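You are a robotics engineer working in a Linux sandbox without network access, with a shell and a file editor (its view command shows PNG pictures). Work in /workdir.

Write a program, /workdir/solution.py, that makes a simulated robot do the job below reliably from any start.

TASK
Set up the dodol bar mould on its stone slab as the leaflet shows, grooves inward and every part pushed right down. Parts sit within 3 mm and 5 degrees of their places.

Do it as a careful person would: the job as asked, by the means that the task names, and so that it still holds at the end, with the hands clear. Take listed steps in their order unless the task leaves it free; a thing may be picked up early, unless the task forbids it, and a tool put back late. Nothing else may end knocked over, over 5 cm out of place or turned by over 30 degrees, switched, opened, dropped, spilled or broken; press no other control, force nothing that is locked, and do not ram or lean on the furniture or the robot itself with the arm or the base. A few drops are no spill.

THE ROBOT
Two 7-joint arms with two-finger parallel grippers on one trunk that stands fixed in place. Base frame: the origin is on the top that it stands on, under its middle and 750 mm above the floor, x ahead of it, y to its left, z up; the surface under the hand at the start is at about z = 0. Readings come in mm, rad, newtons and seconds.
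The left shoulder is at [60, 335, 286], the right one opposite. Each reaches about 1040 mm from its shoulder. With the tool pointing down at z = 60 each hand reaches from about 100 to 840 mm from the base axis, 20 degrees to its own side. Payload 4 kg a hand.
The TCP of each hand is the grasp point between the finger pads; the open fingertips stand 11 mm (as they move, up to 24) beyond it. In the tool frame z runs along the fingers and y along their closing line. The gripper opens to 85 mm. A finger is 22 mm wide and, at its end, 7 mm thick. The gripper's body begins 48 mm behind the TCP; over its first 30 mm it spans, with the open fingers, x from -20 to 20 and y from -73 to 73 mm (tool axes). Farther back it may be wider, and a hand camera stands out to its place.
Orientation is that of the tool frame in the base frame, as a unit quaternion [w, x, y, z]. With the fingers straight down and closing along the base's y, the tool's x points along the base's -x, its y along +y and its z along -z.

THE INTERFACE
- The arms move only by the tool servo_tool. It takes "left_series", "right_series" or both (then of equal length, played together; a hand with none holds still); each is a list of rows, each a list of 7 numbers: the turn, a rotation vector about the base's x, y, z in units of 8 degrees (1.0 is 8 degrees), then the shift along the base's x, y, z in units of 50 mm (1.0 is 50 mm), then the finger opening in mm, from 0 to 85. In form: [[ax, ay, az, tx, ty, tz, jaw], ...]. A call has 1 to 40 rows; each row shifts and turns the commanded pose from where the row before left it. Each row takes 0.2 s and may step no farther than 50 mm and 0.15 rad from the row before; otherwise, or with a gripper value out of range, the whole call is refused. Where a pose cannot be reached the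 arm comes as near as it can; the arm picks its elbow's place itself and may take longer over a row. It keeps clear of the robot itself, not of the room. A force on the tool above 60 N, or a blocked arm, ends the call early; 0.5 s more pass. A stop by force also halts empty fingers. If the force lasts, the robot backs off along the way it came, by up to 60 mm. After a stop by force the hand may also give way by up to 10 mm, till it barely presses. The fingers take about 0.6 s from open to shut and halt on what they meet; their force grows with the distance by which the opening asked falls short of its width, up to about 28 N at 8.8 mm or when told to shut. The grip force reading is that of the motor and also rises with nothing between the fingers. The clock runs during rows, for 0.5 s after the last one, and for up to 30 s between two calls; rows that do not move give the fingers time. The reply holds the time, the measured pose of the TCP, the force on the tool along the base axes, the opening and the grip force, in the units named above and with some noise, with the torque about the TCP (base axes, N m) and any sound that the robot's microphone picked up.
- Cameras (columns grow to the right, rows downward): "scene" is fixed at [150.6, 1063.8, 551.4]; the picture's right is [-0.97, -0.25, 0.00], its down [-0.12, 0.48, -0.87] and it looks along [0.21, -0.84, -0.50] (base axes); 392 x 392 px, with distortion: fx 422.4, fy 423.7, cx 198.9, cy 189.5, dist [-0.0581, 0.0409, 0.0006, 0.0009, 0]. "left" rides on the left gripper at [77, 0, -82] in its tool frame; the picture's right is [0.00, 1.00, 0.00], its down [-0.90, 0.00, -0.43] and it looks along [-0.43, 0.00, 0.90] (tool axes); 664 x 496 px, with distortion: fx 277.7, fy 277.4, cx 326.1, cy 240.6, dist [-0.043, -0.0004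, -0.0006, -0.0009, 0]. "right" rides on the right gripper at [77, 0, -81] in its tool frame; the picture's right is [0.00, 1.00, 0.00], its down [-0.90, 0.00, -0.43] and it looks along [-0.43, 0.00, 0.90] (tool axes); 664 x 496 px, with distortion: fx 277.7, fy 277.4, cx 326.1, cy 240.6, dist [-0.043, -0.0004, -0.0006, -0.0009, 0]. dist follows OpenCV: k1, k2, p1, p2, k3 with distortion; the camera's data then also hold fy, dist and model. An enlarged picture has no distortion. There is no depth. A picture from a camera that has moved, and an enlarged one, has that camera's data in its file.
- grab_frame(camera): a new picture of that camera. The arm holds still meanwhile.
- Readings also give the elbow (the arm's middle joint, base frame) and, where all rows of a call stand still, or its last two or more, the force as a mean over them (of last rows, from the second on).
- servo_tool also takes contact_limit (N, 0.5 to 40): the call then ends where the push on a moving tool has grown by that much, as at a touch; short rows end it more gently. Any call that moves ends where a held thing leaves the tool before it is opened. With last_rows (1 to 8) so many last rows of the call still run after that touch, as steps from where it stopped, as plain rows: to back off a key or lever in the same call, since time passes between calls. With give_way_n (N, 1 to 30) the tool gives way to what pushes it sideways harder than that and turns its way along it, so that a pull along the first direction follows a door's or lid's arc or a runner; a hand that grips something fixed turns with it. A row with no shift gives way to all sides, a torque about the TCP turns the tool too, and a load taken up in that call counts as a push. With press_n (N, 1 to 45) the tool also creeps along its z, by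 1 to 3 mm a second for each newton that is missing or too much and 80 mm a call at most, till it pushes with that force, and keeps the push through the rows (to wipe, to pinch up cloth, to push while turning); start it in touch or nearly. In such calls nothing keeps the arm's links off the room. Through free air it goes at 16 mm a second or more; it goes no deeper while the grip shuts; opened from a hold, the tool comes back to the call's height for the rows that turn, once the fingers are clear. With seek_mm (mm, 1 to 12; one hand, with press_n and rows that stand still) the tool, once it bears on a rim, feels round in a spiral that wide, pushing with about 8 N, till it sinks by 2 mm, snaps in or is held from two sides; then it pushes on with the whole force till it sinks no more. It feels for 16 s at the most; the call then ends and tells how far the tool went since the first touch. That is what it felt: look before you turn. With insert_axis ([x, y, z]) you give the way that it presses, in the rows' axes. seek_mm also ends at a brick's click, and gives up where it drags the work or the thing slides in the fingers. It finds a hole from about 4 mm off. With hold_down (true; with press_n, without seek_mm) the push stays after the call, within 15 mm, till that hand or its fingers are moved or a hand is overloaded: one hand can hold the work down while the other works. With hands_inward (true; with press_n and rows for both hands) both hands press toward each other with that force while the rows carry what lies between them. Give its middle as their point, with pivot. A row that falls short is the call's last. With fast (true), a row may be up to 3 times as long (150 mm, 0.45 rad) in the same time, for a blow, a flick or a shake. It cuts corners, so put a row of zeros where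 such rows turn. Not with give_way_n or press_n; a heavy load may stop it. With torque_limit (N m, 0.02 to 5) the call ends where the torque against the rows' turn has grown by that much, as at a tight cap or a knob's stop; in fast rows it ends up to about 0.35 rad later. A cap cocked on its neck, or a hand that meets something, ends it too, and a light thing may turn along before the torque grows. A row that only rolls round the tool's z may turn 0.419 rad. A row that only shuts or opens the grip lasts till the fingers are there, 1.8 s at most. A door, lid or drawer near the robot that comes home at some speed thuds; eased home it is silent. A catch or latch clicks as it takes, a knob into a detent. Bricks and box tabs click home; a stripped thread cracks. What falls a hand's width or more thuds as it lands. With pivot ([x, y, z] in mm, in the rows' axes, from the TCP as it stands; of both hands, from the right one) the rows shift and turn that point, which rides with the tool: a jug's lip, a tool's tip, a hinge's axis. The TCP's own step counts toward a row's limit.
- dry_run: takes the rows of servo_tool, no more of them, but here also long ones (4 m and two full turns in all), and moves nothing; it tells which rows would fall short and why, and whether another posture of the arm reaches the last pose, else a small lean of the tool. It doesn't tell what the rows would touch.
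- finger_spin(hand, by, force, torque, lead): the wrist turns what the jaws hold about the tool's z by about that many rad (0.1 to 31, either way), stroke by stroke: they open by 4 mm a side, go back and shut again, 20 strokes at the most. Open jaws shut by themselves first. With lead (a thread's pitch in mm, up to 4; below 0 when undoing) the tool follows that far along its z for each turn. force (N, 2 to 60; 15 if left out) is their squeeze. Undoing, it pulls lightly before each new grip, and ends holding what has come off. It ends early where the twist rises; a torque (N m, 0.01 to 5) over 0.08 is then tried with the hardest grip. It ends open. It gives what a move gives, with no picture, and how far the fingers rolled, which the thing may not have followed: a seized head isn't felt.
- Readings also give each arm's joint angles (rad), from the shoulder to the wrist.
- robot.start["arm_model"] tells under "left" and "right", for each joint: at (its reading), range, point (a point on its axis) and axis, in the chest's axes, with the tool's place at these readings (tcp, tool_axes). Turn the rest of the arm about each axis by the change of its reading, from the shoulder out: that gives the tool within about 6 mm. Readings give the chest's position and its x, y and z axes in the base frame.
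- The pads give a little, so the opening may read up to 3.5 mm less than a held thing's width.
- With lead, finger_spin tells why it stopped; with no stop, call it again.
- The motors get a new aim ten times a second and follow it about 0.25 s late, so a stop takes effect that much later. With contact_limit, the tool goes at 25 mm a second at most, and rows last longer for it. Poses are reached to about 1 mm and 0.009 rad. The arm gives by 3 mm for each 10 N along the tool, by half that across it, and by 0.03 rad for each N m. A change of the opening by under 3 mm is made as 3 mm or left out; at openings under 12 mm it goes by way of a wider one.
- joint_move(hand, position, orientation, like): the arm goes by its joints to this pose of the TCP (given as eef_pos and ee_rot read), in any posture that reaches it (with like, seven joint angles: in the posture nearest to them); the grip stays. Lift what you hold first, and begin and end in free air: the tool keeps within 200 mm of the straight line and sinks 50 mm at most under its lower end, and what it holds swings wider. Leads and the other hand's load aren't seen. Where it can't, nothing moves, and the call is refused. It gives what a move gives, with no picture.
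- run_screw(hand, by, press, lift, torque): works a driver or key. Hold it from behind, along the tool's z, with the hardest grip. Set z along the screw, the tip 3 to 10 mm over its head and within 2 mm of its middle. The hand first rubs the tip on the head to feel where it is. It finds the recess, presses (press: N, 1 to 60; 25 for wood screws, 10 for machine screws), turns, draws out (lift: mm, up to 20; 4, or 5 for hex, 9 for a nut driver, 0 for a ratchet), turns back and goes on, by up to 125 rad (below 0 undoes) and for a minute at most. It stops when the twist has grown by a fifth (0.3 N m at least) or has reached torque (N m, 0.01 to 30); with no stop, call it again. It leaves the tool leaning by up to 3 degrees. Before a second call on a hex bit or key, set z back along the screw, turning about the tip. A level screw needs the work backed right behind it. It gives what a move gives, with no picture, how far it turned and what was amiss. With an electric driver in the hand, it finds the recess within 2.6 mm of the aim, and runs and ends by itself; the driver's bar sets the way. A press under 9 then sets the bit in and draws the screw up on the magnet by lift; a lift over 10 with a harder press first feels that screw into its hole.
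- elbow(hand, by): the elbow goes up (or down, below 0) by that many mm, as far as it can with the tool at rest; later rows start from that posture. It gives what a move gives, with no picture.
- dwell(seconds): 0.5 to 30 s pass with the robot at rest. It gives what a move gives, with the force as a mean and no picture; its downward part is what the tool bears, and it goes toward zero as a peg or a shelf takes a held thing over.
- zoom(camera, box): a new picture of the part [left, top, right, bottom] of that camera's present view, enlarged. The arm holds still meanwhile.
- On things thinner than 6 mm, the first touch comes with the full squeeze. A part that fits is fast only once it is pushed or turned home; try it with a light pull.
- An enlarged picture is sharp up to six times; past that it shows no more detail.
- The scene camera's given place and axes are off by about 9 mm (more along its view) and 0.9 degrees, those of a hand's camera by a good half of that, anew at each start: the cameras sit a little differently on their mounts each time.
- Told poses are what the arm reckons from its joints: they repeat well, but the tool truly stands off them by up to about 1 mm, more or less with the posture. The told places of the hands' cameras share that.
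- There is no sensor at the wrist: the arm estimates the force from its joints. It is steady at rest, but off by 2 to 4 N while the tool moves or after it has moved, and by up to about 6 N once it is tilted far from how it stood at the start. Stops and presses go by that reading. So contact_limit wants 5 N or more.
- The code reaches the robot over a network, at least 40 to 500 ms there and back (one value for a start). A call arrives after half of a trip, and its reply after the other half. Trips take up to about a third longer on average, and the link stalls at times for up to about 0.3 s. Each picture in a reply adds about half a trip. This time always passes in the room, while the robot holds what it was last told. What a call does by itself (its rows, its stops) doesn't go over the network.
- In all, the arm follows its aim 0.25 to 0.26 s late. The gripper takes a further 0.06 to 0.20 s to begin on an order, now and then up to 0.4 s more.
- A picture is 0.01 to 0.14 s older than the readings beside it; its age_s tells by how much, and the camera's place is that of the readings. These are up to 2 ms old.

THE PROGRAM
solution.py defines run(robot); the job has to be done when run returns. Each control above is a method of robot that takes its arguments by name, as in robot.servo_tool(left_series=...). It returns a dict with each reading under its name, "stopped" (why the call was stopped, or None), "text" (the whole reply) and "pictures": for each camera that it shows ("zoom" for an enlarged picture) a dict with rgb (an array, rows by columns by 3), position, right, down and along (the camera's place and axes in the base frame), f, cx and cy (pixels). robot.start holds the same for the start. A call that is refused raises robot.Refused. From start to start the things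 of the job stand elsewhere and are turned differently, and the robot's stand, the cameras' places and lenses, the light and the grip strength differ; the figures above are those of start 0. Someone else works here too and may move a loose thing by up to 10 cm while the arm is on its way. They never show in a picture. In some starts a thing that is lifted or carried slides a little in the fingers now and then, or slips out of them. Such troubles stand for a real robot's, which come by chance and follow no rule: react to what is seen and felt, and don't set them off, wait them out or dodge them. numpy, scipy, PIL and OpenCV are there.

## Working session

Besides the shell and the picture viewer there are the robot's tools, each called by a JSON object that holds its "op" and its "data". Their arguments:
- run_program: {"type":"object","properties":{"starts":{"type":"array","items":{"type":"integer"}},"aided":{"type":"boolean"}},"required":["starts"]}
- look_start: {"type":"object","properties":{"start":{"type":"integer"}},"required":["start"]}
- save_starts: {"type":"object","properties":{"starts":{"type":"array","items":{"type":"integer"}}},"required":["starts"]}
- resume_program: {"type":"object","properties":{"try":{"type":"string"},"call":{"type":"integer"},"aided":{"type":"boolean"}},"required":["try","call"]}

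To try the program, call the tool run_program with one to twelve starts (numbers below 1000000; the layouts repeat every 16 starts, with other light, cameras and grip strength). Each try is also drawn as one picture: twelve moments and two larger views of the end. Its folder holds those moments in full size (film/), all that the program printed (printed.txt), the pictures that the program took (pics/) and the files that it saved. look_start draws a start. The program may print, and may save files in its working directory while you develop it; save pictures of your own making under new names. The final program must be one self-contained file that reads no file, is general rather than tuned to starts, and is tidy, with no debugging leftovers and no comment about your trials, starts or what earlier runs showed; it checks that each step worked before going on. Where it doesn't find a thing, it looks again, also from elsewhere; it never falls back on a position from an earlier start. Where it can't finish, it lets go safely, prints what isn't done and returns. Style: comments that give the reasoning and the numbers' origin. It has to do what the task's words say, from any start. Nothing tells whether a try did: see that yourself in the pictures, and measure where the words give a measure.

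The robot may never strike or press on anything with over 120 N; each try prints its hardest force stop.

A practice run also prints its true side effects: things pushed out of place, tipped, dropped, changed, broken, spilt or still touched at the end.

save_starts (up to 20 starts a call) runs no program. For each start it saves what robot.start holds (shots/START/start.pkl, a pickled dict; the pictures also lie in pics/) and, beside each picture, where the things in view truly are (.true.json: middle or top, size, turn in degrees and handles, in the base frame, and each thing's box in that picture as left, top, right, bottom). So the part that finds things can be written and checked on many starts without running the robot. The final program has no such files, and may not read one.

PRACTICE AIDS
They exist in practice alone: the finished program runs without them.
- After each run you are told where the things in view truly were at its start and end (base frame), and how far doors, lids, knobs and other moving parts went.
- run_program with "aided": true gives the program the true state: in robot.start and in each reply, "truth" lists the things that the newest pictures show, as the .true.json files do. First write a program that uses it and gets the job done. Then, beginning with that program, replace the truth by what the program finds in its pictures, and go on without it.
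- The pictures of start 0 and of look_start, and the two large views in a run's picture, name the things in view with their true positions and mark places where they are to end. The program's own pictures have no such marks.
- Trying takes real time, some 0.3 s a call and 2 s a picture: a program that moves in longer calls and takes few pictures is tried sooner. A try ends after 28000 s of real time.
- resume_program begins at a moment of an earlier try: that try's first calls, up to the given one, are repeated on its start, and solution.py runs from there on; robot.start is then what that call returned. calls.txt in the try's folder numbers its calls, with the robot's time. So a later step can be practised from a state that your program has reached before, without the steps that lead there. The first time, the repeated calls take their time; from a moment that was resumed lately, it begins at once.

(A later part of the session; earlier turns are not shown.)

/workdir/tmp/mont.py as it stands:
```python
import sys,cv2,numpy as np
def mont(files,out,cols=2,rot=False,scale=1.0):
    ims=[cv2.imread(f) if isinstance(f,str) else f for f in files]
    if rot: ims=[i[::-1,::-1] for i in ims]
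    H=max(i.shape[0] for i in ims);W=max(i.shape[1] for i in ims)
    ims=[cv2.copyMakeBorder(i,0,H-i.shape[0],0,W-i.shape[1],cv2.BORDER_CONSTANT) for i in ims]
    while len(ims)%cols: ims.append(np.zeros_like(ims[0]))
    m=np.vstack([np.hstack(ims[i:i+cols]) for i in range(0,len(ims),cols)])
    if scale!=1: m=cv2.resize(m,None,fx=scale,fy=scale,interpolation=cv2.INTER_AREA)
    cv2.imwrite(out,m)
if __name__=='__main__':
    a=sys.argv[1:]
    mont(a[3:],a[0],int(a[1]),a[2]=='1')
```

```bash
cd /workdir && cat src/50_search.py src/60_arm.py
```

```text
# ---------------------------------------------------------------------------
# Finding: a thing is where its outline covers its own colour in all pictures.
# ---------------------------------------------------------------------------
def ramp(values, zero, one):
    return np.clip((values - zero) / (one - zero), 0, 1)


def tints(rgb):
    """Redness, yellowness and brightness, as logarithms, so that shade and colour cast only add to them."""
    r, g, b = np.moveaxis(np.log(rgb + 8), -1, 0)
    return np.stack([r - g - 0.37 * (g - b), g - b, g])  # 0.37: the slope along which the table's grain varies


def table_tints(view, span):
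    """The table's tints between two values of y, which stand for the picture's colour cast; None if too little shows."""
    spots = np.stack(np.meshgrid(np.arange(60, 500, 10), np.arange(*span, 10), 0), -1).reshape(-1, 3)
    pixels = view.project(spots)[0]
    red, yellow, bright = tints(view.sample(view.smooth, pixels[None])[0])
    wooden = view.inside(pixels) & (red > 0.02) & (yellow > 0.16) & (bright > 4.2)
    return np.median([red[wooden], yellow[wooden], bright[wooden]], 1) if wooden.sum() > 120 else None


def colour_maps(view):
    """How well each pixel fits each material, from -100 to 100. The bounds lie midway between the materials."""
    red, yellow, bright = tints(view.smooth) - view.table[:, None, None].astype(np.float32)
    not_blue = ramp(yellow, -0.5, -0.42)
    grey = ramp(red, -0.03, -0.07) * ramp(red, -0.26, -0.2) * ramp(yellow, -0.04, -0.12) * not_blue
    pale = bright + 2 * (yellow + 0.28)  # the boards are a warm white, the stone a cool grey
    wood = ramp(red, 0.03, 0.07)
    maps = {
        "wood": wood,
        "teal": ramp(red, -0.17, -0.25) * not_blue,
        "black": grey * ramp(bright, 0.1, -0.25),
        "stone": grey * ramp(pale, 0.35, 0.2) * ramp(bright, -0.55, -0.35),
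        "white": grey * ramp(pale, 0.1, 0.3),
        "other": np.maximum(wood, ramp(yellow, -0.1, -0.18)),
        "wall": ramp(red, -0.025, -0.05) * ramp(yellow, -0.14, -0.08),
    }
    return {name: (200 * share - 100).astype(np.int8) for name, share in maps.items()}


def cover(view, boxes):
    """The pixels that the boxes cover."""
    mask = np.zeros(view.size[::-1], np.uint8)
    corners, along = boxes.corners(), np.linspace(0, 1, 7)[:, None]
    ends = np.array([(i, i | bit) for i in range(8) for bit in (1, 2, 4) if not i & bit])
    frames = corners[:, ends[:, 0], None] * (1 - along) + corners[:, ends[:, 1], None] * along
    for pixels, depth in zip(*view.project(frames.reshape(-1, 84, 3))):
        if (depth > 15).sum() > 2:
            cv2.fillConvexPoly(mask, cv2.convexHull(pixels[depth > 15].round().astype(np.int32)), 1)
    return mask > 0


class Search:
    """A hunt for one kind of thing among the pixels that no known thing accounts for."""

    def __init__(self, kind, views, known):
        self.kind, self.dice = kind, np.random.default_rng(0)
        self.colour, self.points, self.patches = SHAPES[kind].colour, SHAPES[kind].spots, SHAPES[kind].patches
        self.views, self.maps = views, []
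        # A known thing may hide the one sought, and its own colour proves nothing. Slab, boards and
        # leaflet lie behind the parts, but their flanks and print are as dark as a clip's grip.
        hiding = Boxes.join(t.solid().grown(2) for t in known if t.kind in PARTS)
        alike = Boxes.join(t.solid().grown(2) for t in known if t.shape.colour == self.colour or kind in STANDING)
        if self.colour == "black":
            alike += Boxes.join(DARK[t.kind].moved(t.world()) for t in known if t.kind in DARK)
        slab = Boxes.join(t.solid() for t in known if t.kind == "slab")
        for view in views:
            view.colours = view.colours or colour_maps(view)
            votes, robot = view.colours[self.colour], cover(view, view.blockers)
            unknown = cover(view, alike) | (cover(view, hiding) | robot) & (votes < 0)
            if self.colour not in ("wood", "teal"):  # the robot itself is black, grey and white
                unknown |= robot
            if self.colour == "black":
                votes = np.where(cover(view, slab), np.minimum(votes, -view.colours["stone"]), votes)
            self.maps.append(np.pad(votes * ~unknown, 1))

    def votes(self, i, points):
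        pixels = self.views[i].project(points)[0] + 1.5
        rows, columns = self.maps[i].shape  # the maps have a border of zeros
        return self.maps[i][pixels[:, 1].clip(0, rows - 1).astype(int), pixels[:, 0].clip(0, columns - 1).astype(int)]

    def seeds(self, spots):
        """The spots that show the colour in most pictures that see them."""
        votes = np.array([self.votes(i, spots) for i in range(len(self.views))], np.float32)
        seen = (votes != 0).sum(0)
        return spots[(seen >= min(3, len(self.views))) & (votes.sum(0) > 40 * seen)]

    def score(self, poses):
        """For each pose, the area (mm^2) of its own colour that it covers in all pictures, less that of any other."""
        places, turned = poses[:, :3, 3], poses[:, :3, :3].transpose(0, 2, 1)
        points, patches, total = places[:, None] + self.points @ turned, self.patches @ turned, np.zeros(len(poses))
        for i, view in enumerate(self.views):
            near = np.nonzero(view.inside(view.project(places)[0], -150))[0]
            shown = (patches[near] @ unit(view.camera()[:3, 3] - places[near])[..., None])[..., 0]
            votes = self.votes(i, points[near].reshape(-1, 3)).reshape(shown.shape)
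            total[near] += (np.maximum(shown, 0) * votes).sum(1)
        return total / 100

    def scatter(self, seeds, count):
        """Random poses about the seeds; parts mostly stand or lie on a long face."""
        angles = self.dice.uniform(-180, 180, (count, 3))
        poses = np.tile(np.eye(4), (count, 1, 1))
        poses[:, :3, 3] = seeds[self.dice.integers(len(seeds), size=count)]
        if self.kind in STANDING:
            poses[:, 2, 3], angles[:, 1:] = 0, 0
        else:
            resting = np.arange(count) % 5 > 0
            angles[resting, 1:] = angles[resting, 1:].round(-1) % 20 * [0, 9]
        poses[:, :3, :3] = Rotation.from_euler("ZYX", angles, degrees=True).as_matrix()
        return poses @ STANDING.get(self.kind, np.eye(4))

    def shaken(self, poses, size):
        """Each pose shifted by about size mm, and turned so that its edges move as far."""
        count, half = len(poses), SHAPES[self.kind].half
        size = size * self.dice.uniform(0.2, 1.3, (count, 1))
        steps, turns = self.dice.normal(size=(2, count, 3)) * size * (self.dice.random((2, count, 3)) < 0.6)
        poses = poses.copy()
        if self.kind in STANDING:
            poses[:, :2, 3] += steps[:, :2]
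            poses[:, :3, :3] = Rotation.from_rotvec(turns * Z / half[0]).as_matrix() @ poses[:, :3, :3]
        else:
            levers = np.array([max(half[1:]), half[0], half[0]])
            poses[:, :3, :3] = poses[:, :3, :3] @ Rotation.from_rotvec(turns / levers).as_matrix()
            poses[:, :3, 3] += steps
            poses[:, 2, 3] = np.maximum(poses[:, 2, 3], np.abs(poses[:, 2, :3]) @ np.abs(self.points).max(0) - 2)
        return poses

    def best(self, seeds):
        """Breed poses: the best of each round are shaken, ever more gently, to give the next."""
        poses = self.scatter(seeds, 900)
        scores = self.score(poses)
        for size in np.geomspace(0.17, 0.015, 14) * np.abs(self.points).max() + 1:
            keep = np.argsort(-scores)[:16]
            young = self.shaken(np.repeat(poses[keep], 10, 0), size)
            poses, scores = np.r_[poses[keep], young], np.r_[scores[keep], self.score(young)]
        return poses[scores.argmax()]


def lookalikes(kind, T):
    """The poses that the coloured outline can hardly tell from T, though the edges can."""
    if kind in STANDING:
        return [T]
    level = turn(Z, heading(T[:3, 0]))
    if kind == "clip":  # only its grip is black; the strip may lie below that or to either side
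        return [shift(*carry(T, 8 * Z)) @ level @ turn(X, angle) @ shift(z=-8) for angle in (0, 90, -90, 180)]
    level = shift(*T[:3, 3]) @ level @ turn(X, 90 * (abs(T[2, 1]) > abs(T[2, 2])))
    return [T, level] + ([T @ turn(Z, 180), level @ turn(Z, 180)] if kind == "rail" else [])


def nearest_views(views, place, count):
    """The views that show a place, the nearest first."""
    seeing = [v for v in views if v.inside(v.project(place[None])[0], -40)[0]
              and not v.blockers.hides(place[None], v.camera()[:3, 3])[0]]
    return sorted(seeing, key=lambda v: length(v.camera()[:3, 3] - place))[:count]


def settle(guess, views, known, doubt, rounds=8):
    """Fit a thing from ever new starts within the doubt about a guess. Returns (support, fitted thing)."""
    dice, solids = np.random.default_rng(0), Boxes.join(t.solid() for t in known) + TABLE
    reaches = (20, 10, 4, 1.5) if guess.kind in STANDING else (6, 3, 1.5)

    def attempt(start, T):
        thing = Thing(guess.kind, start, guess.parent)
        fit(views, [thing], {thing: doubt}, reaches, known, {thing: T})
        sound = thing.kind in STANDING or solids.gap(thing.solid()) > -5
        return support(views, thing, known)[0] * sound, thing

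    results = []
    for n in range(rounds):
        results += [attempt(thrown(T, doubt, dice) if n else T, T) for T in lookalikes(guess.kind, guess.local)]
        best = max(results, key=lambda r: r[0])
        if best[0] > 0.93 - 0.015 * n:
            break
    if guess.kind == "rail":
        results.append(attempt(*[best[1].local @ turn(Z, 180)] * 2))
    return max(results, key=lambda r: r[0])


def find(kind, views, known, spots, tries=4):
    """Find one more thing of a kind about the spots. Returns None if the pictures show none."""
    search = Search(kind, views, known)
    seeds = search.seeds(spots)
    seeds = seeds[~Boxes.join(t.solid().grown(3) for t in known if kind in PARTS).hold(seeds)]
    doubt = {"clip": (4, 4, 5, 8, 6, 8), "leaflet": (20, 5, 3, 0.5, 0.5, 2), "slab": (5, 5, 1, 0.2, 0.2, 2),
             "tray": (5, 5, 1, 0.2, 0.2, 2)}.get(kind, (7, 3, 3, 6, 2, 2))
    best = 0.68, None
    for _ in range(tries):
        if len(seeds) < 2 or best[0] > 0.8:
            break
        guess = Thing(kind, search.best(seeds))
        seeing = views if kind in STANDING else nearest_views(views, guess.local[:3, 3], 8)
        best = max(best, settle(guess, seeing, known, doubt), key=lambda r: r[0])
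        if DEBUG: print('   guess',kind,desc(guess.local),best[0],best[1] and desc(best[1].local))
        elsewhere = ~guess.solid().grown(20).hold(seeds)
        seeds = seeds[elsewhere] if elsewhere.sum() > 5 else seeds
    return best[1]


# ---------------------------------------------------------------------------
# One arm: its readings, its postures and its plain moves.
# ---------------------------------------------------------------------------
class Failed(Exception):
    """A step didn't work; the job goes on another way, or ends."""


DOWN = turn(Y, 180)  # fingers straight down, the camera on the side toward the robot
WIDE_OPEN = 85.0


def camera_pose(picture):
    axes = np.c_[picture["right"], picture["down"], picture["along"]]
    return pose(picture["position"], Rotation.from_matrix(axes).as_matrix())


class Arm:
    def __init__(self, robot, name, listeners):
        self.robot, self.name, self.listeners = robot, name, listeners
        self.side = 1 if name == "left" else -1
        start = robot.start
        self.chain = Chain(start["arm_model"][name], pose(start["chest position"], np.array(start["chest axes"]).T))
        # The base is a round column of 46 mm radius; four crossed boxes come near enough to that.
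        self.column = Boxes.join(Boxes.spanning((-47, 47, -20, 20, 0, self.chain.shoulder[2] + 50))
                                 .moved(shift(*self.chain.shoulder[:2]) @ turn(Z, a)) for a in (0, 45, 90, 135))
        # told is where the arm says that the tool is; hand is that, as corrected by the last fit.
        self.told, self.hand, self.held = np.eye(4), Node(np.eye(4)), None
        self.read(start)
        self.aim, self.jaw = self.told, WIDE_OPEN
        self.picture = start["pictures"][name]
        self.told_mount = inverse(self.told) @ camera_pose(self.picture)
        self.mount, self.table = Node(self.told_mount), None

    def read(self, reply):
        w, *xyz = reply[f"{self.name}_ee_rot"]
        self.stands_at(pose(reply[f"{self.name}_eef_pos"], Rotation.from_quat([*xyz, w]).as_matrix()))
        self.q = np.array(reply[f"{self.name}_joint angles"])
        self.opening = reply[f"{self.name}_gripper_width"]
        self.force = np.array(reply[f"{self.name}_contact_force"])

    def stands_at(self, told):
        """Each new place gets a node of its own, since earlier pictures hang on the earlier nodes."""
        distance, angle = apart(self.told, told)
        if distance > 0.25 or angle > 0.15:  # more than the readings' noise
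            near = distance < 100 and angle < 10  # the arm's error changes only slowly with its posture
            self.hand = Node(self.hand.local @ inverse(self.told) @ told if near else told)
            self.told = told
            if self.held:
                self.held.parent = self.hand

    def tool(self):
        return self.hand.local

    def call(self, control, **arguments):
        """Send one call; returns why it was stopped, if it was."""
        try:
            reply = getattr(self.robot, control)(**arguments)
        except self.robot.Refused as refusal:
            raise Failed(f"{control} was refused: {refusal}") from None
        for arm in self.listeners:
            arm.read(reply)
        self.text = reply["text"]  # dev
        if reply["stopped"]: note("   stopped:", self.name, control, reply["stopped"])  # dev
        return reply["stopped"]

    def postures(self, T):
        """The postures that reach T clear of the joints' stops, those with the elbow highest first."""
        for swivel in (0, 0.3, -0.3, 0.6, -0.6, 0.9, -0.9):
            for q in self.chain.postures(T, swivel):
                if self.chain.slack(q).min() > 0.07 and abs(q[4]) < 2:  # beyond 2 rad the wrist is turned over
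                    yield q

    def links(self, q):
        shoulder, elbow, wrist = self.chain.forward(q)[1]
        return Boxes.bar(shoulder, elbow, 48, 55) + Boxes.bar(elbow, wrist, 46, 46)

    def load(self):
        """The hand and what it holds, in the tool frame."""
        boxes = hand_boxes(self.opening)
        return boxes + self.held.shape.solid.moved(self.held.local) if self.held else boxes

    def body(self):
        return self.links(self.q) + self.load().moved(self.tool())

    def swing(self, T, q):
        """Go by the joints to T, in the posture q."""
        *xyz, w = Rotation.from_matrix(T[:3, :3]).as_quat().tolist()
        stopped = self.call("joint_move", hand=self.name, position=T[:3, 3].tolist(), orientation=[w, *xyz],
                            like=q.tolist())
        self.aim = self.told if stopped else T
        if np.abs(q - self.q).max() > 0.25: note("   posture differs", self.name, q - self.q)  # dev
        if stopped:
            raise Failed(f"the {self.name} arm was stopped on its way: {stopped}")

    def slide(self, *goals, pace=40.0, jaw=None, **options):
        """Go in straight lines through the goals, pace mm a row. Returns why it was stopped, if it was."""
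        self.jaw = self.jaw if jaw is None else float(jaw)
        rows, correction = [], self.told @ inverse(self.tool())
        for goal in goals:
            goal = correction @ goal
            step = goal[:3, 3] - self.aim[:3, 3]
            spin = Rotation.from_matrix(goal[:3, :3] @ self.aim[:3, :3].T).as_rotvec()
            count = int(np.ceil(max(length(step) / pace, length(spin) / 0.1, 0.1)))
            rows += [[*(spin / np.radians(8) / count).tolist(), *(step / 50 / count).tolist(), self.jaw]] * count
            self.aim = goal
        return self.servo(rows, **options)

    def servo(self, rows, **options):
        stopped = self.call("servo_tool", **{f"{self.name}_series": rows}, **options)
        if stopped or "press_n" in options:
            self.aim = self.told
        return stopped

    def stay(self, rows=1, **options):
        return self.servo([[0, 0, 0, 0, 0, 0, self.jaw]] * rows, **options)

    def grip(self, jaw):
        self.jaw = float(jaw)
        return self.stay()
```

```bash
cd /workdir && cat src/70_bench.py tmp/tail1.py; cat tmp/dev.py
```

```text
# ---------------------------------------------------------------------------
# The bench: where everything is, how to get about, and how to look again.
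# ---------------------------------------------------------------------------
def looking_down(x, y, z, yaw, lean=0):
    """A tool pose; at yaw 180 the camera is on the far side, and lean swings the fingers away from it."""
    return shift(x, y, z) @ turn(Z, yaw) @ turn(Y, -lean) @ DOWN


def spots_in(low, high, count):
    return np.random.default_rng(0).uniform(low, high, (count, 3))


class Bench:
    STATION_DOUBT = (0.5, 0.5, 0.5, 0.06, 0.06, 0.06)  # the tool stands up to 1 mm off its told pose

    def __init__(self, robot):
        self.robot, self.arms = robot, []
        self.arms += [Arm(robot, name, self.arms) for name in ("left", "right")]
        self.things, self.walls, self.slab = [], Boxes(), None
        self.span = (-330, 330)  # the stretch of y that is known to be table

    def other(self, arm):
        return self.arms[arm is self.arms[0]]

    def loose(self, kind=None):
        return [t for t in self.things if t.kind in PARTS and t.parent is None and kind in (None, t.kind)]

    def placed(self, kind=None):
        return [t for t in self.things if t.parent is self.slab and kind in (None, t.kind)]

    def but(self, *things):
        return [t for t in self.things if t not in things]

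    # Getting about ---------------------------------------------------------
    def obstacles(self, *ignored):
        """All that stands still, except the arms' own columns."""
        held = [arm.held for arm in self.arms]
        return TABLE + STAND + self.walls + Boxes.join(t.solid() for t in self.but(*held, *ignored))

    def columns(self):
        return Boxes.join(arm.column for arm in self.arms)

    def posture(self, arm, T, obstacles):
        """The best posture for T whose links keep clear of the obstacles, or None."""
        obstacles += self.other(arm).column
        return next((q for q in arm.postures(T) if arm.links(q).gap(obstacles) > 20), None)

    def clear_way(self, arm, stops, obstacles):
        """Whether the arm gets from each posture to the next, as joint_move takes it."""
        load, solid = arm.load(), obstacles + self.columns()
        for a, b in zip(stops, stops[1:]):
            ends = [arm.chain.forward(q)[0] for q in (a, b)]
            need = min(25, *(0.7 * load.moved(T).gap(solid) for T in ends))
            steps = int(apart(*ends)[0] / 25 + np.abs(a - b).max() / 0.15) + 2
            for q in np.linspace(a, b, steps + 1)[1:-1]:
                T = arm.chain.forward(q)[0]
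                if (load.moved(T).gap(solid) < need or arm.links(q).gap(obstacles) < 10
                        or T[2, 3] < min(E[2, 3] for E in ends) - 40):  # joint_move refuses a dip of 50 mm
                    return False
        return True

    def route(self, arm, goal, obstacles):
        """Stops (pose, posture) on the way to goal: direct if that is clear, else higher or in shorter legs."""
        here, last = arm.tool(), self.posture(arm, goal, obstacles)
        if last is None or arm.load().moved(goal).gap(obstacles + self.columns()) < 5:
            return None
        middle = arm.chain.forward((arm.q + last) / 2)[0]
        middle[:3, 3] = (here[:3, 3] + goal[:3, 3]) / 2
        inward = middle.copy()
        inward[0, 3] = 340  # midway between the robot and the leaflet
        detours = [[], [middle], [raised(middle, 80)], [raised(inward, 80)], [raised(inward, 200)]]
        for height in (80, 180):
            detours += [[raised(T, height) for T in via] for via in ([here], [goal], [here, goal], [here, inward, goal])]
        for via in detours:
            postures = [self.posture(arm, T, obstacles) for T in via] + [last]
            if all(q is not None for q in postures) and self.clear_way(arm, [arm.q, *postures], obstacles):
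                return list(zip([*via, goal], postures))
        return None

    def travel(self, arm, goal, may_shoo=True):
        """Move through free air; the other arm withdraws if it is in the way."""
        other = self.other(arm)
        stops = self.route(arm, goal, self.obstacles() + other.body().grown(10))
        if stops is None and may_shoo and self.route(arm, goal, self.obstacles()):
            self.withdraw(other, arm.links(self.posture(arm, goal, self.obstacles())) + arm.load().moved(goal))
            stops = self.route(arm, goal, self.obstacles() + other.body().grown(10))
        if stops is None:
            raise Failed(f"the {arm.name} arm has no clear way to {goal[:3, 3].round()}")
        for T, q in stops:
            arm.swing(T, q)

    def withdraw(self, arm, busy=Boxes()):
        """Take an arm to its own side, above the leaflet's height and well away from the busy boxes."""
        beside = arm.side * (self.slab.local[1, 3] if self.slab else 0) + 330
        for x, y in itertools.product((380, 300), (max(beside, 250), max(beside, 250) + 130, 600)):
            T = looking_down(x, arm.side * y, 340, 180)
            q = self.posture(arm, T, self.obstacles())
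            if q is not None and (arm.links(q) + arm.load().moved(T)).gap(busy, 100) > 60:
                if self.route(arm, T, self.obstacles() + self.other(arm).body().grown(10)):
                    return self.travel(arm, T, may_shoo=False)
        raise Failed(f"the {arm.name} arm can't withdraw")

    # Looking ---------------------------------------------------------------
    def photo(self, arm, focus=None):
        """A picture from a hand's camera, enlarged on the focus points if there are any."""
        robot = STAND + self.columns()
        for each in self.arms:
            body = hand_boxes(each.opening, 0) + Boxes() if each is not arm else finger_boxes(each.opening) + PALM
            robot += body.grown(2).moved(each.tool())
        robot += self.other(arm).links(self.other(arm).q)
        box = None if focus is None else self.frame(arm, focus)
        if box:
            picture = self.robot.zoom(camera=arm.name, box=box)["pictures"]["zoom"]
        else:
            picture = self.robot.grab_frame(camera=arm.name)["pictures"][arm.name]
        before = arm.told  # dev
        arm.stands_at(camera_pose(picture) @ inverse(arm.told_mount))
        view = View(picture, arm.hand, arm.mount, robot)
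        view.table = None if box else table_tints(view, self.span)
        view.table = arm.table = arm.table if view.table is None else view.table
        view.arm = arm
        SHOTS.append((picture, arm.name, arm.opening, robot, arm.told, before))  # dev
        return view

    @staticmethod
    def frame(arm, points):
        """The part of a camera's picture that holds the points, or None if that is most of it."""
        picture = arm.picture
        p = carry(inverse(arm.tool() @ arm.mount.local), points)
        pixels = p[:, :2] / np.maximum(p[:, 2:], 20) * picture["f"] + [picture["cx"], picture["cy"]]
        size = np.array(picture["rgb"].shape[1::-1])
        low, high = np.clip(pixels.min(0) - 10, 0, size), np.clip(pixels.max(0) + 10, 0, size)
        half = size / 2 * max(((high - low) / size).max(), 1 / 5)  # sharp up to six times
        if half[0] > 0.4 * size[0]:
            return None
        middle = np.clip((low + high) / 2, half, size - half)
        return np.r_[middle - half, middle + half].round().astype(int).tolist()

    def look_from(self, arm, poses):
        """A picture from each of the poses that the arm can get to."""
        views = []
        for T in poses:
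            try:
                self.travel(arm, T)
            except Failed as failure:
                note("   no view:", failure)  # dev
                continue
            views.append(self.photo(arm))
        return views

    def survey(self):
        """Find the slab, calibrate the cameras on it, and find all else."""
        # The hand that is farther on the other's side goes first. 380 mm is well above the leaflet.
        arms = sorted(self.arms, key=lambda arm: arm.side * arm.tool()[1, 3])
        views = []
        for x, y, lean in ((400, 200, 0), (300, 330, 0), (450, 150, 10)):
            for arm in arms:
                views += self.look_from(arm, [looking_down(x, arm.side * y, 380, 180, lean)])
            self.slab = self.rough_slab(views)
            if self.slab:
                break
        else:
            raise Failed("the slab is nowhere to be seen")
        self.things.append(self.slab)
        x, y = self.slab.local[:2, 3]
        self.span = (y - 500, y + 500)
        for arm in sorted(self.arms, key=lambda arm: -arm.side * y):
            self.withdraw(arm)
        for arm in arms:
            views += self.look_beside(arm)
            views += self.look_from(arm, [looking_down(x, y, SLAB_TOP, yaw, lean) @ shift(-45, 0, -190) for yaw, lean in
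                                          ((180 - arm.side * 100, 0), (180, 15), (180 + arm.side * 100, 15))])
            self.withdraw(arm)
        self.calibrate(views)
        self.find_furniture(views)
        self.find_parts(views, self.all_spots())
        fit(views, self.things, {**{t: (2, 2, 2, 2, 2, 2) for t in self.loose()}, self.slab: (1, 1, 0.5, 0.1, 0.1, 0.3),
                                 **{v.station: self.STATION_DOUBT for v in views},
                                 **{arm.mount: (1, 1, 1, 0.2, 0.2, 0.2) for arm in self.arms}}, (1.5, 1))

    def look_beside(self, arm):
        """Five pictures of the arm's side of the slab, where the parts boards lie."""
        y = self.slab.local[1, 3] + arm.side * 310
        return self.look_from(arm, [looking_down(x, y + aside, 330, yaw, lean) for x, aside, yaw, lean in (
            (480, -30, 90, 8), (290, -30, 90, 8), (330, 0, 180, 15), (290, 30, -90, 8), (480, 30, -90, 8))])

    @staticmethod
    def rough_slab(views):
        """The slab by its colour alone, since the cameras aren't calibrated yet."""
        views = [v for v in views if v.table is not None]
        search = Search("slab", views, [])
        seeds = search.seeds(spots_in((150, -600, SLAB_TOP), (600, 600, SLAB_TOP), 3000)) if views else []
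        if len(seeds) < 20:
            return None
        T = search.best(seeds)
        return Thing("slab", T) if search.score(T[None])[0] > 0.3 * 260 * 170 else None

    def calibrate(self, views):
        """The cameras sit up to 15 mm and 0.7 degrees off their told places. The slab's edges show by how much."""
        for arm in self.arms:
            own = [v for v in views if v.arm is arm]
            free = {self.slab: (6, 6, 0.5, 0.1, 0.1, 2), arm.mount: (4, 4, 8, 0.5, 0.5, 0.5)}
            share = best_fit(own, self.slab, free, (8, 5, 3, 1.5), tries=20, enough=0.95)
            note("calibrated", arm.name, share, (arm.mount.local - arm.told_mount)[:3, 3], show(self.slab.local))  # dev
            if share < 0.6:
                raise Failed(f"the {arm.name} camera's pictures of the slab don't agree")
        fit(views, [self.slab], {self.slab: (2, 2, 0.5, 0.1, 0.1, 1),
                                 **{arm.mount: (3, 3, 3, 0.3, 0.3, 0.3) for arm in self.arms}}, (2, 1))

    def all_spots(self):
        """Where parts may be: all over the table within reach, up to the top of the finished mould."""
        y = self.slab.local[1, 3]
        spots = spots_in((0, y - 650, 0), (700, y + 650, 90), 150000)
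        return spots[~self.walls.grown(20).hold(spots)]

    def find_furniture(self, views):
        """The wall on the right, the leaflet with the wall behind it, and the two parts boards."""
        y = self.slab.local[1, 3]
        for edge in np.arange(y - 250, y - 900, -10):
            line = np.c_[np.arange(100, 600, 20), np.full(25, edge), np.zeros(25)]
            votes = np.concatenate([v.sample(v.colours["wall"].astype(np.float32), pixels[None])[0][v.inside(pixels)]
                                    for v in views if v.colours for pixels in [v.project(line)[0]]])
            if len(votes) > 10 and votes.mean() > 0:  # its dark foot begins about 30 mm sooner
                self.walls += Boxes.spanning((-400, 1000, edge - 300, edge + 30, 0, 1500))
                break
        spots = self.all_spots()[:10000]
        leaflet = find("leaflet", views, self.things, spots[spots[:, 0] > 420])
        if leaflet:
            self.things.append(leaflet)
            self.walls += Boxes.spanning((leaflet.local[0, 3] + 200, 1200, -1200, 1200, 0, 1500))
        for _ in range(2):
            self.add_tray(find("tray", views, self.things, spots[spots[:, 0] < 520]), views)
        note("walls", self.walls.centres + self.walls.halves * [-1, 1, 0])  # dev

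    def add_tray(self, tray, views):
        if tray:
            stands = [Thing(kind, turn(Z, angle), tray) for kind in ("rests", "fins") for angle in (0, 180)]
            self.things += [tray, max(stands, key=lambda s: support(views, s, self.things, 0.6)[0])]

    def find_parts(self, views, spots):
        """Add the parts that are missing, as far as the pictures show them."""
        for kind, count in PARTS.items():
            while sum(t.kind == kind for t in self.things) < count:
                part = find(kind, views, self.things, spots)
                if part is None:
                    break
                part.views = nearest_views(views, part.local[:3, 3], 8)
                self.things.append(part)
                note("found", kind, show(part.local), support(part.views, part, self.things))  # dev


def run(robot):
    b=Bench(robot); b.survey()
    for t in b.things: note(t.kind,show(t.world()))
    for arm in b.arms:
        for k in range(3):
            T=looking_down(350+20*k,arm.side*200+b.slab.local[1,3],250,180-40*k)
            b.travel(arm,T); r0=arm.told; v=b.photo(arm); p1=camera_pose(SHOTS[-1][0])@inverse(arm.told_mount)
            arm.call('dwell',seconds=1); r1=arm.told; v=b.photo(arm); p2=camera_pose(SHOTS[-1][0])@inverse(arm.told_mount)
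            arm.slide(raised(T,-20)); r2=arm.told; v=b.photo(arm); p3=camera_pose(SHOTS[-1][0])@inverse(arm.told_mount)
            f=lambda A,B: six(A@inverse(B)*0+pose(A[:3,3]-B[:3,3],A[:3,:3]@B[:3,:3].T))
            note('after jm',f(r0,T),'pic',f(p1,T)); note('   dwell',f(r1,T),'pic',f(p2,T)); note('   slide',f(r2,arm.aim),'pic',f(p3,arm.aim))
        b.withdraw(arm)
    print(arm.text); print({k:v for k,v in SHOTS[-1][0].items() if k!='rgb'})
import sys,pickle,time,glob,os
DEBUG=os.environ.get("DEBUG")
sys.path.insert(0,'/workdir/tmp')
from mont import mont
for f in sorted(glob.glob('/workdir/src/*.py')): exec(compile(open(f).read(),f,'exec'))
np.set_printoptions(precision=2,suppress=True,linewidth=170)
def qpose(r,h):
    q=r[h+'_ee_rot']; return pose(r[h+'_eef_pos'],Rotation.from_quat([*q[1:],q[0]]).as_matrix())
def cpose(p): return pose(p['position'],Rotation.from_matrix(np.c_[p['right'],p['down'],p['along']]).as_matrix())
NOM=pose((76.85,0,-81.4),np.c_[[0,1,0],[-np.cos(np.radians(25.5)),0,-np.sin(np.radians(25.5))],[-np.sin(np.radians(25.5)),0,np.cos(np.radians(25.5))]])
def mkview(pic,r,h,mounts,station=None):
    st=station or Node(cpose(pic)@inverse(NOM)); o='left' if h=='right' else 'right'
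    bl=(finger_boxes(r[h+'_gripper_width'])+PALM).grown(3).moved(st.local)+(finger_boxes(r[o+'_gripper_width'])+PALM+WRIST+CAMERAS).grown(3).moved(qpose(r,o))
    bl+=Boxes.spanning((12,108,282,378,0,330),(12,108,-378,-282,0,330),(-30,85,-55,55,0,600))
    v=View(pic,st,mounts[h],bl); v.hand=h; v.rgb=np.clip(v.smooth,0,255).astype(np.uint8); v.reading=r; return v
def load(s):
    D=pickle.load(open(f'/workdir/data/s{s}.pkl','rb')); mounts={h:Node(NOM.copy()) for h in('left','right')}
    return D,mounts,[mkview(l['picture'],l['reading'],l['hand'],mounts) for l in D['log']]
def overlay(v,things,around=(),k=1,boxes=None,reach=1):
    im=cv2.resize(v.rgb[:,:,::-1],None,fx=k,fy=k,interpolation=cv2.INTER_CUBIC)
    P=lambda p:tuple(np.round(((p+.5)*k-.5)*8).astype(int).tolist())
    for m in match_all([v],things,around,reach):
        for p,o,t,d,sc in zip(m.pixels,m.offset,m.trust,m.doubt,m.scale):
            cv2.circle(im,P(p),8,(0,255,0) if t>.3 and abs(o)<.6+.2*sc else (0,0,255),-1,cv2.LINE_AA,3)
    if boxes is not None:
        for c in boxes.corners():
            for i in range(8):
                for b in (1,2,4):
                    if not i&b:
                        p,_=v.project(np.linspace(c[i],c[i|b],8))
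                        for a,bb in zip(p,p[1:]):
                            if v.inside(a,-50) and v.inside(bb,-50): cv2.line(im,P(a),P(bb),(255,255,0),1,cv2.LINE_AA,3)
    return im
def desc(T):
    return f"[{T[0,3]:.1f} {T[1,3]:.1f} {T[2,3]:.1f}] yaw {heading(T[:3,0]):.1f} pitch {np.degrees(np.arcsin(T[2,0])):.1f} roll {np.degrees(np.arctan2(T[2,1],T[2,2])):.1f}"
KIND={'grooved side rail':'rail','end board':'end board','mould divider':'divider','tie clip':'clip','stone mould slab':'slab','bar mould parts board':'tray','bar mould leaflet':'leaflet'}
def edge_offsets(V,thing,around=(),reach=2,minn=8):
    sh=thing.shape; T=thing.world(); from scipy.spatial import cKDTree
    key=np.round(np.c_[sh.tangents,sh.normals.reshape(-1,6),sh.points-(sh.points*sh.tangents).sum(1)[:,None]*sh.tangents],1)
    gid=np.r_[0,np.cumsum(np.abs(np.diff(key,axis=0)).max(1)>.05)]
    tree=cKDTree(sh.points); rows={}
    for m in match_all(V,[thing],around,reach):
        P=carry(T,m.points); g=np.stack([((m.view.project(P+.01*T[:3,k])[0]-m.pixels)*m.normal).sum(1)/.01 for k in range(3)],1)
        for j,gg,o,t,d,c in zip(gid[tree.query(m.points)[1]],g,m.offset,m.trust,m.doubt,m.crease):
            if t>.5: rows.setdefault(j,[]).append([*gg/d,o/d,c])
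    for j,r in sorted(rows.items()):
        r=np.array(r)
        if len(r)<minn: continue
        w=np.ones(len(r))
        for _ in range(6):
            A=r[:,:3]; H=A.T@(w[:,None]*A)+np.eye(3)*2; x=np.linalg.solve(H,A.T@(w*r[:,3])); w=1/(1+(r[:,3]-A@x)**2)
        p=sh.points[gid==j]
        print('  ',p[0],p[-1],len(r),'off',x,'sd',np.sqrt(np.diag(np.linalg.inv(H))*4).round(1),'crease %.1f'%r[:,4].mean())
def loadgt(s):
    D,M,V=load(s); G=pickle.load(open(f'/workdir/data/gt{s}.pkl','rb'))
    for h in M: M[h].local=G['M'][h]
    for v,st in zip(V,G['st']): v.station.local=st
    return D,M,V,[Thing(k,l) for k,l in G['T']],G['leaf']
def ortho(V,T,hx,hy,k=2,grid=20):
    xs=np.arange(-hx,hx,1/k); ys=np.arange(hy,-hy,-1/k); gx,gy=np.meshgrid(xs,ys); P=carry(T,np.stack([gx,gy,0*gx],-1)); out=[]
    for v in V:
        px,_=v.project(P); im=v.sample(v.rgb.astype(np.float32),px); im[~v.inside(px)|(px[...,1]>290)&(np.abs(px[...,0]-326)>70)|(px[...,1]>420)]=np.nan; out.append(im)
    import warnings
    with warnings.catch_warnings():
        warnings.simplefilter('ignore'); im=np.nan_to_num(np.nanmedian(out,0)).astype(np.uint8)[:,:,::-1].copy()
    if grid:
        for x in range(-int(hx//grid)*grid,int(hx),grid): cv2.line(im,(int((x+hx)*k),0),(int((x+hx)*k),8 if x%100 else 25),(0,0,255),1)
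        for y in range(-int(hy//grid)*grid,int(hy),grid): cv2.line(im,(0,int((hy-y)*k)),(8 if y%100 else 25,int((hy-y)*k)),(0,0,255),1)
    return im
def colourise(V,sy=0):
    last={}
    for v in V:
        t=table_tints(v,(sy-500,sy+500)); last[v.hand]=t if t is not None else last[v.hand]; v.table=last[v.hand]; v.colours=colour_maps(v)
def symdiff(kind,A,B):
    S={'rail':[np.eye(4),turn(Y,180)],'clip':[np.eye(4),turn(Z,180)],'leaflet':[np.eye(4)],'slab':[np.eye(4),turn(Z,180)],'tray':[np.eye(4),turn(Z,180)]}.get(kind,[np.eye(4),turn(X,180),turn(Y,180),turn(Z,180)])
    return min((apart(A@s,B) for s in S),key=lambda d:d[0]+d[1])
```

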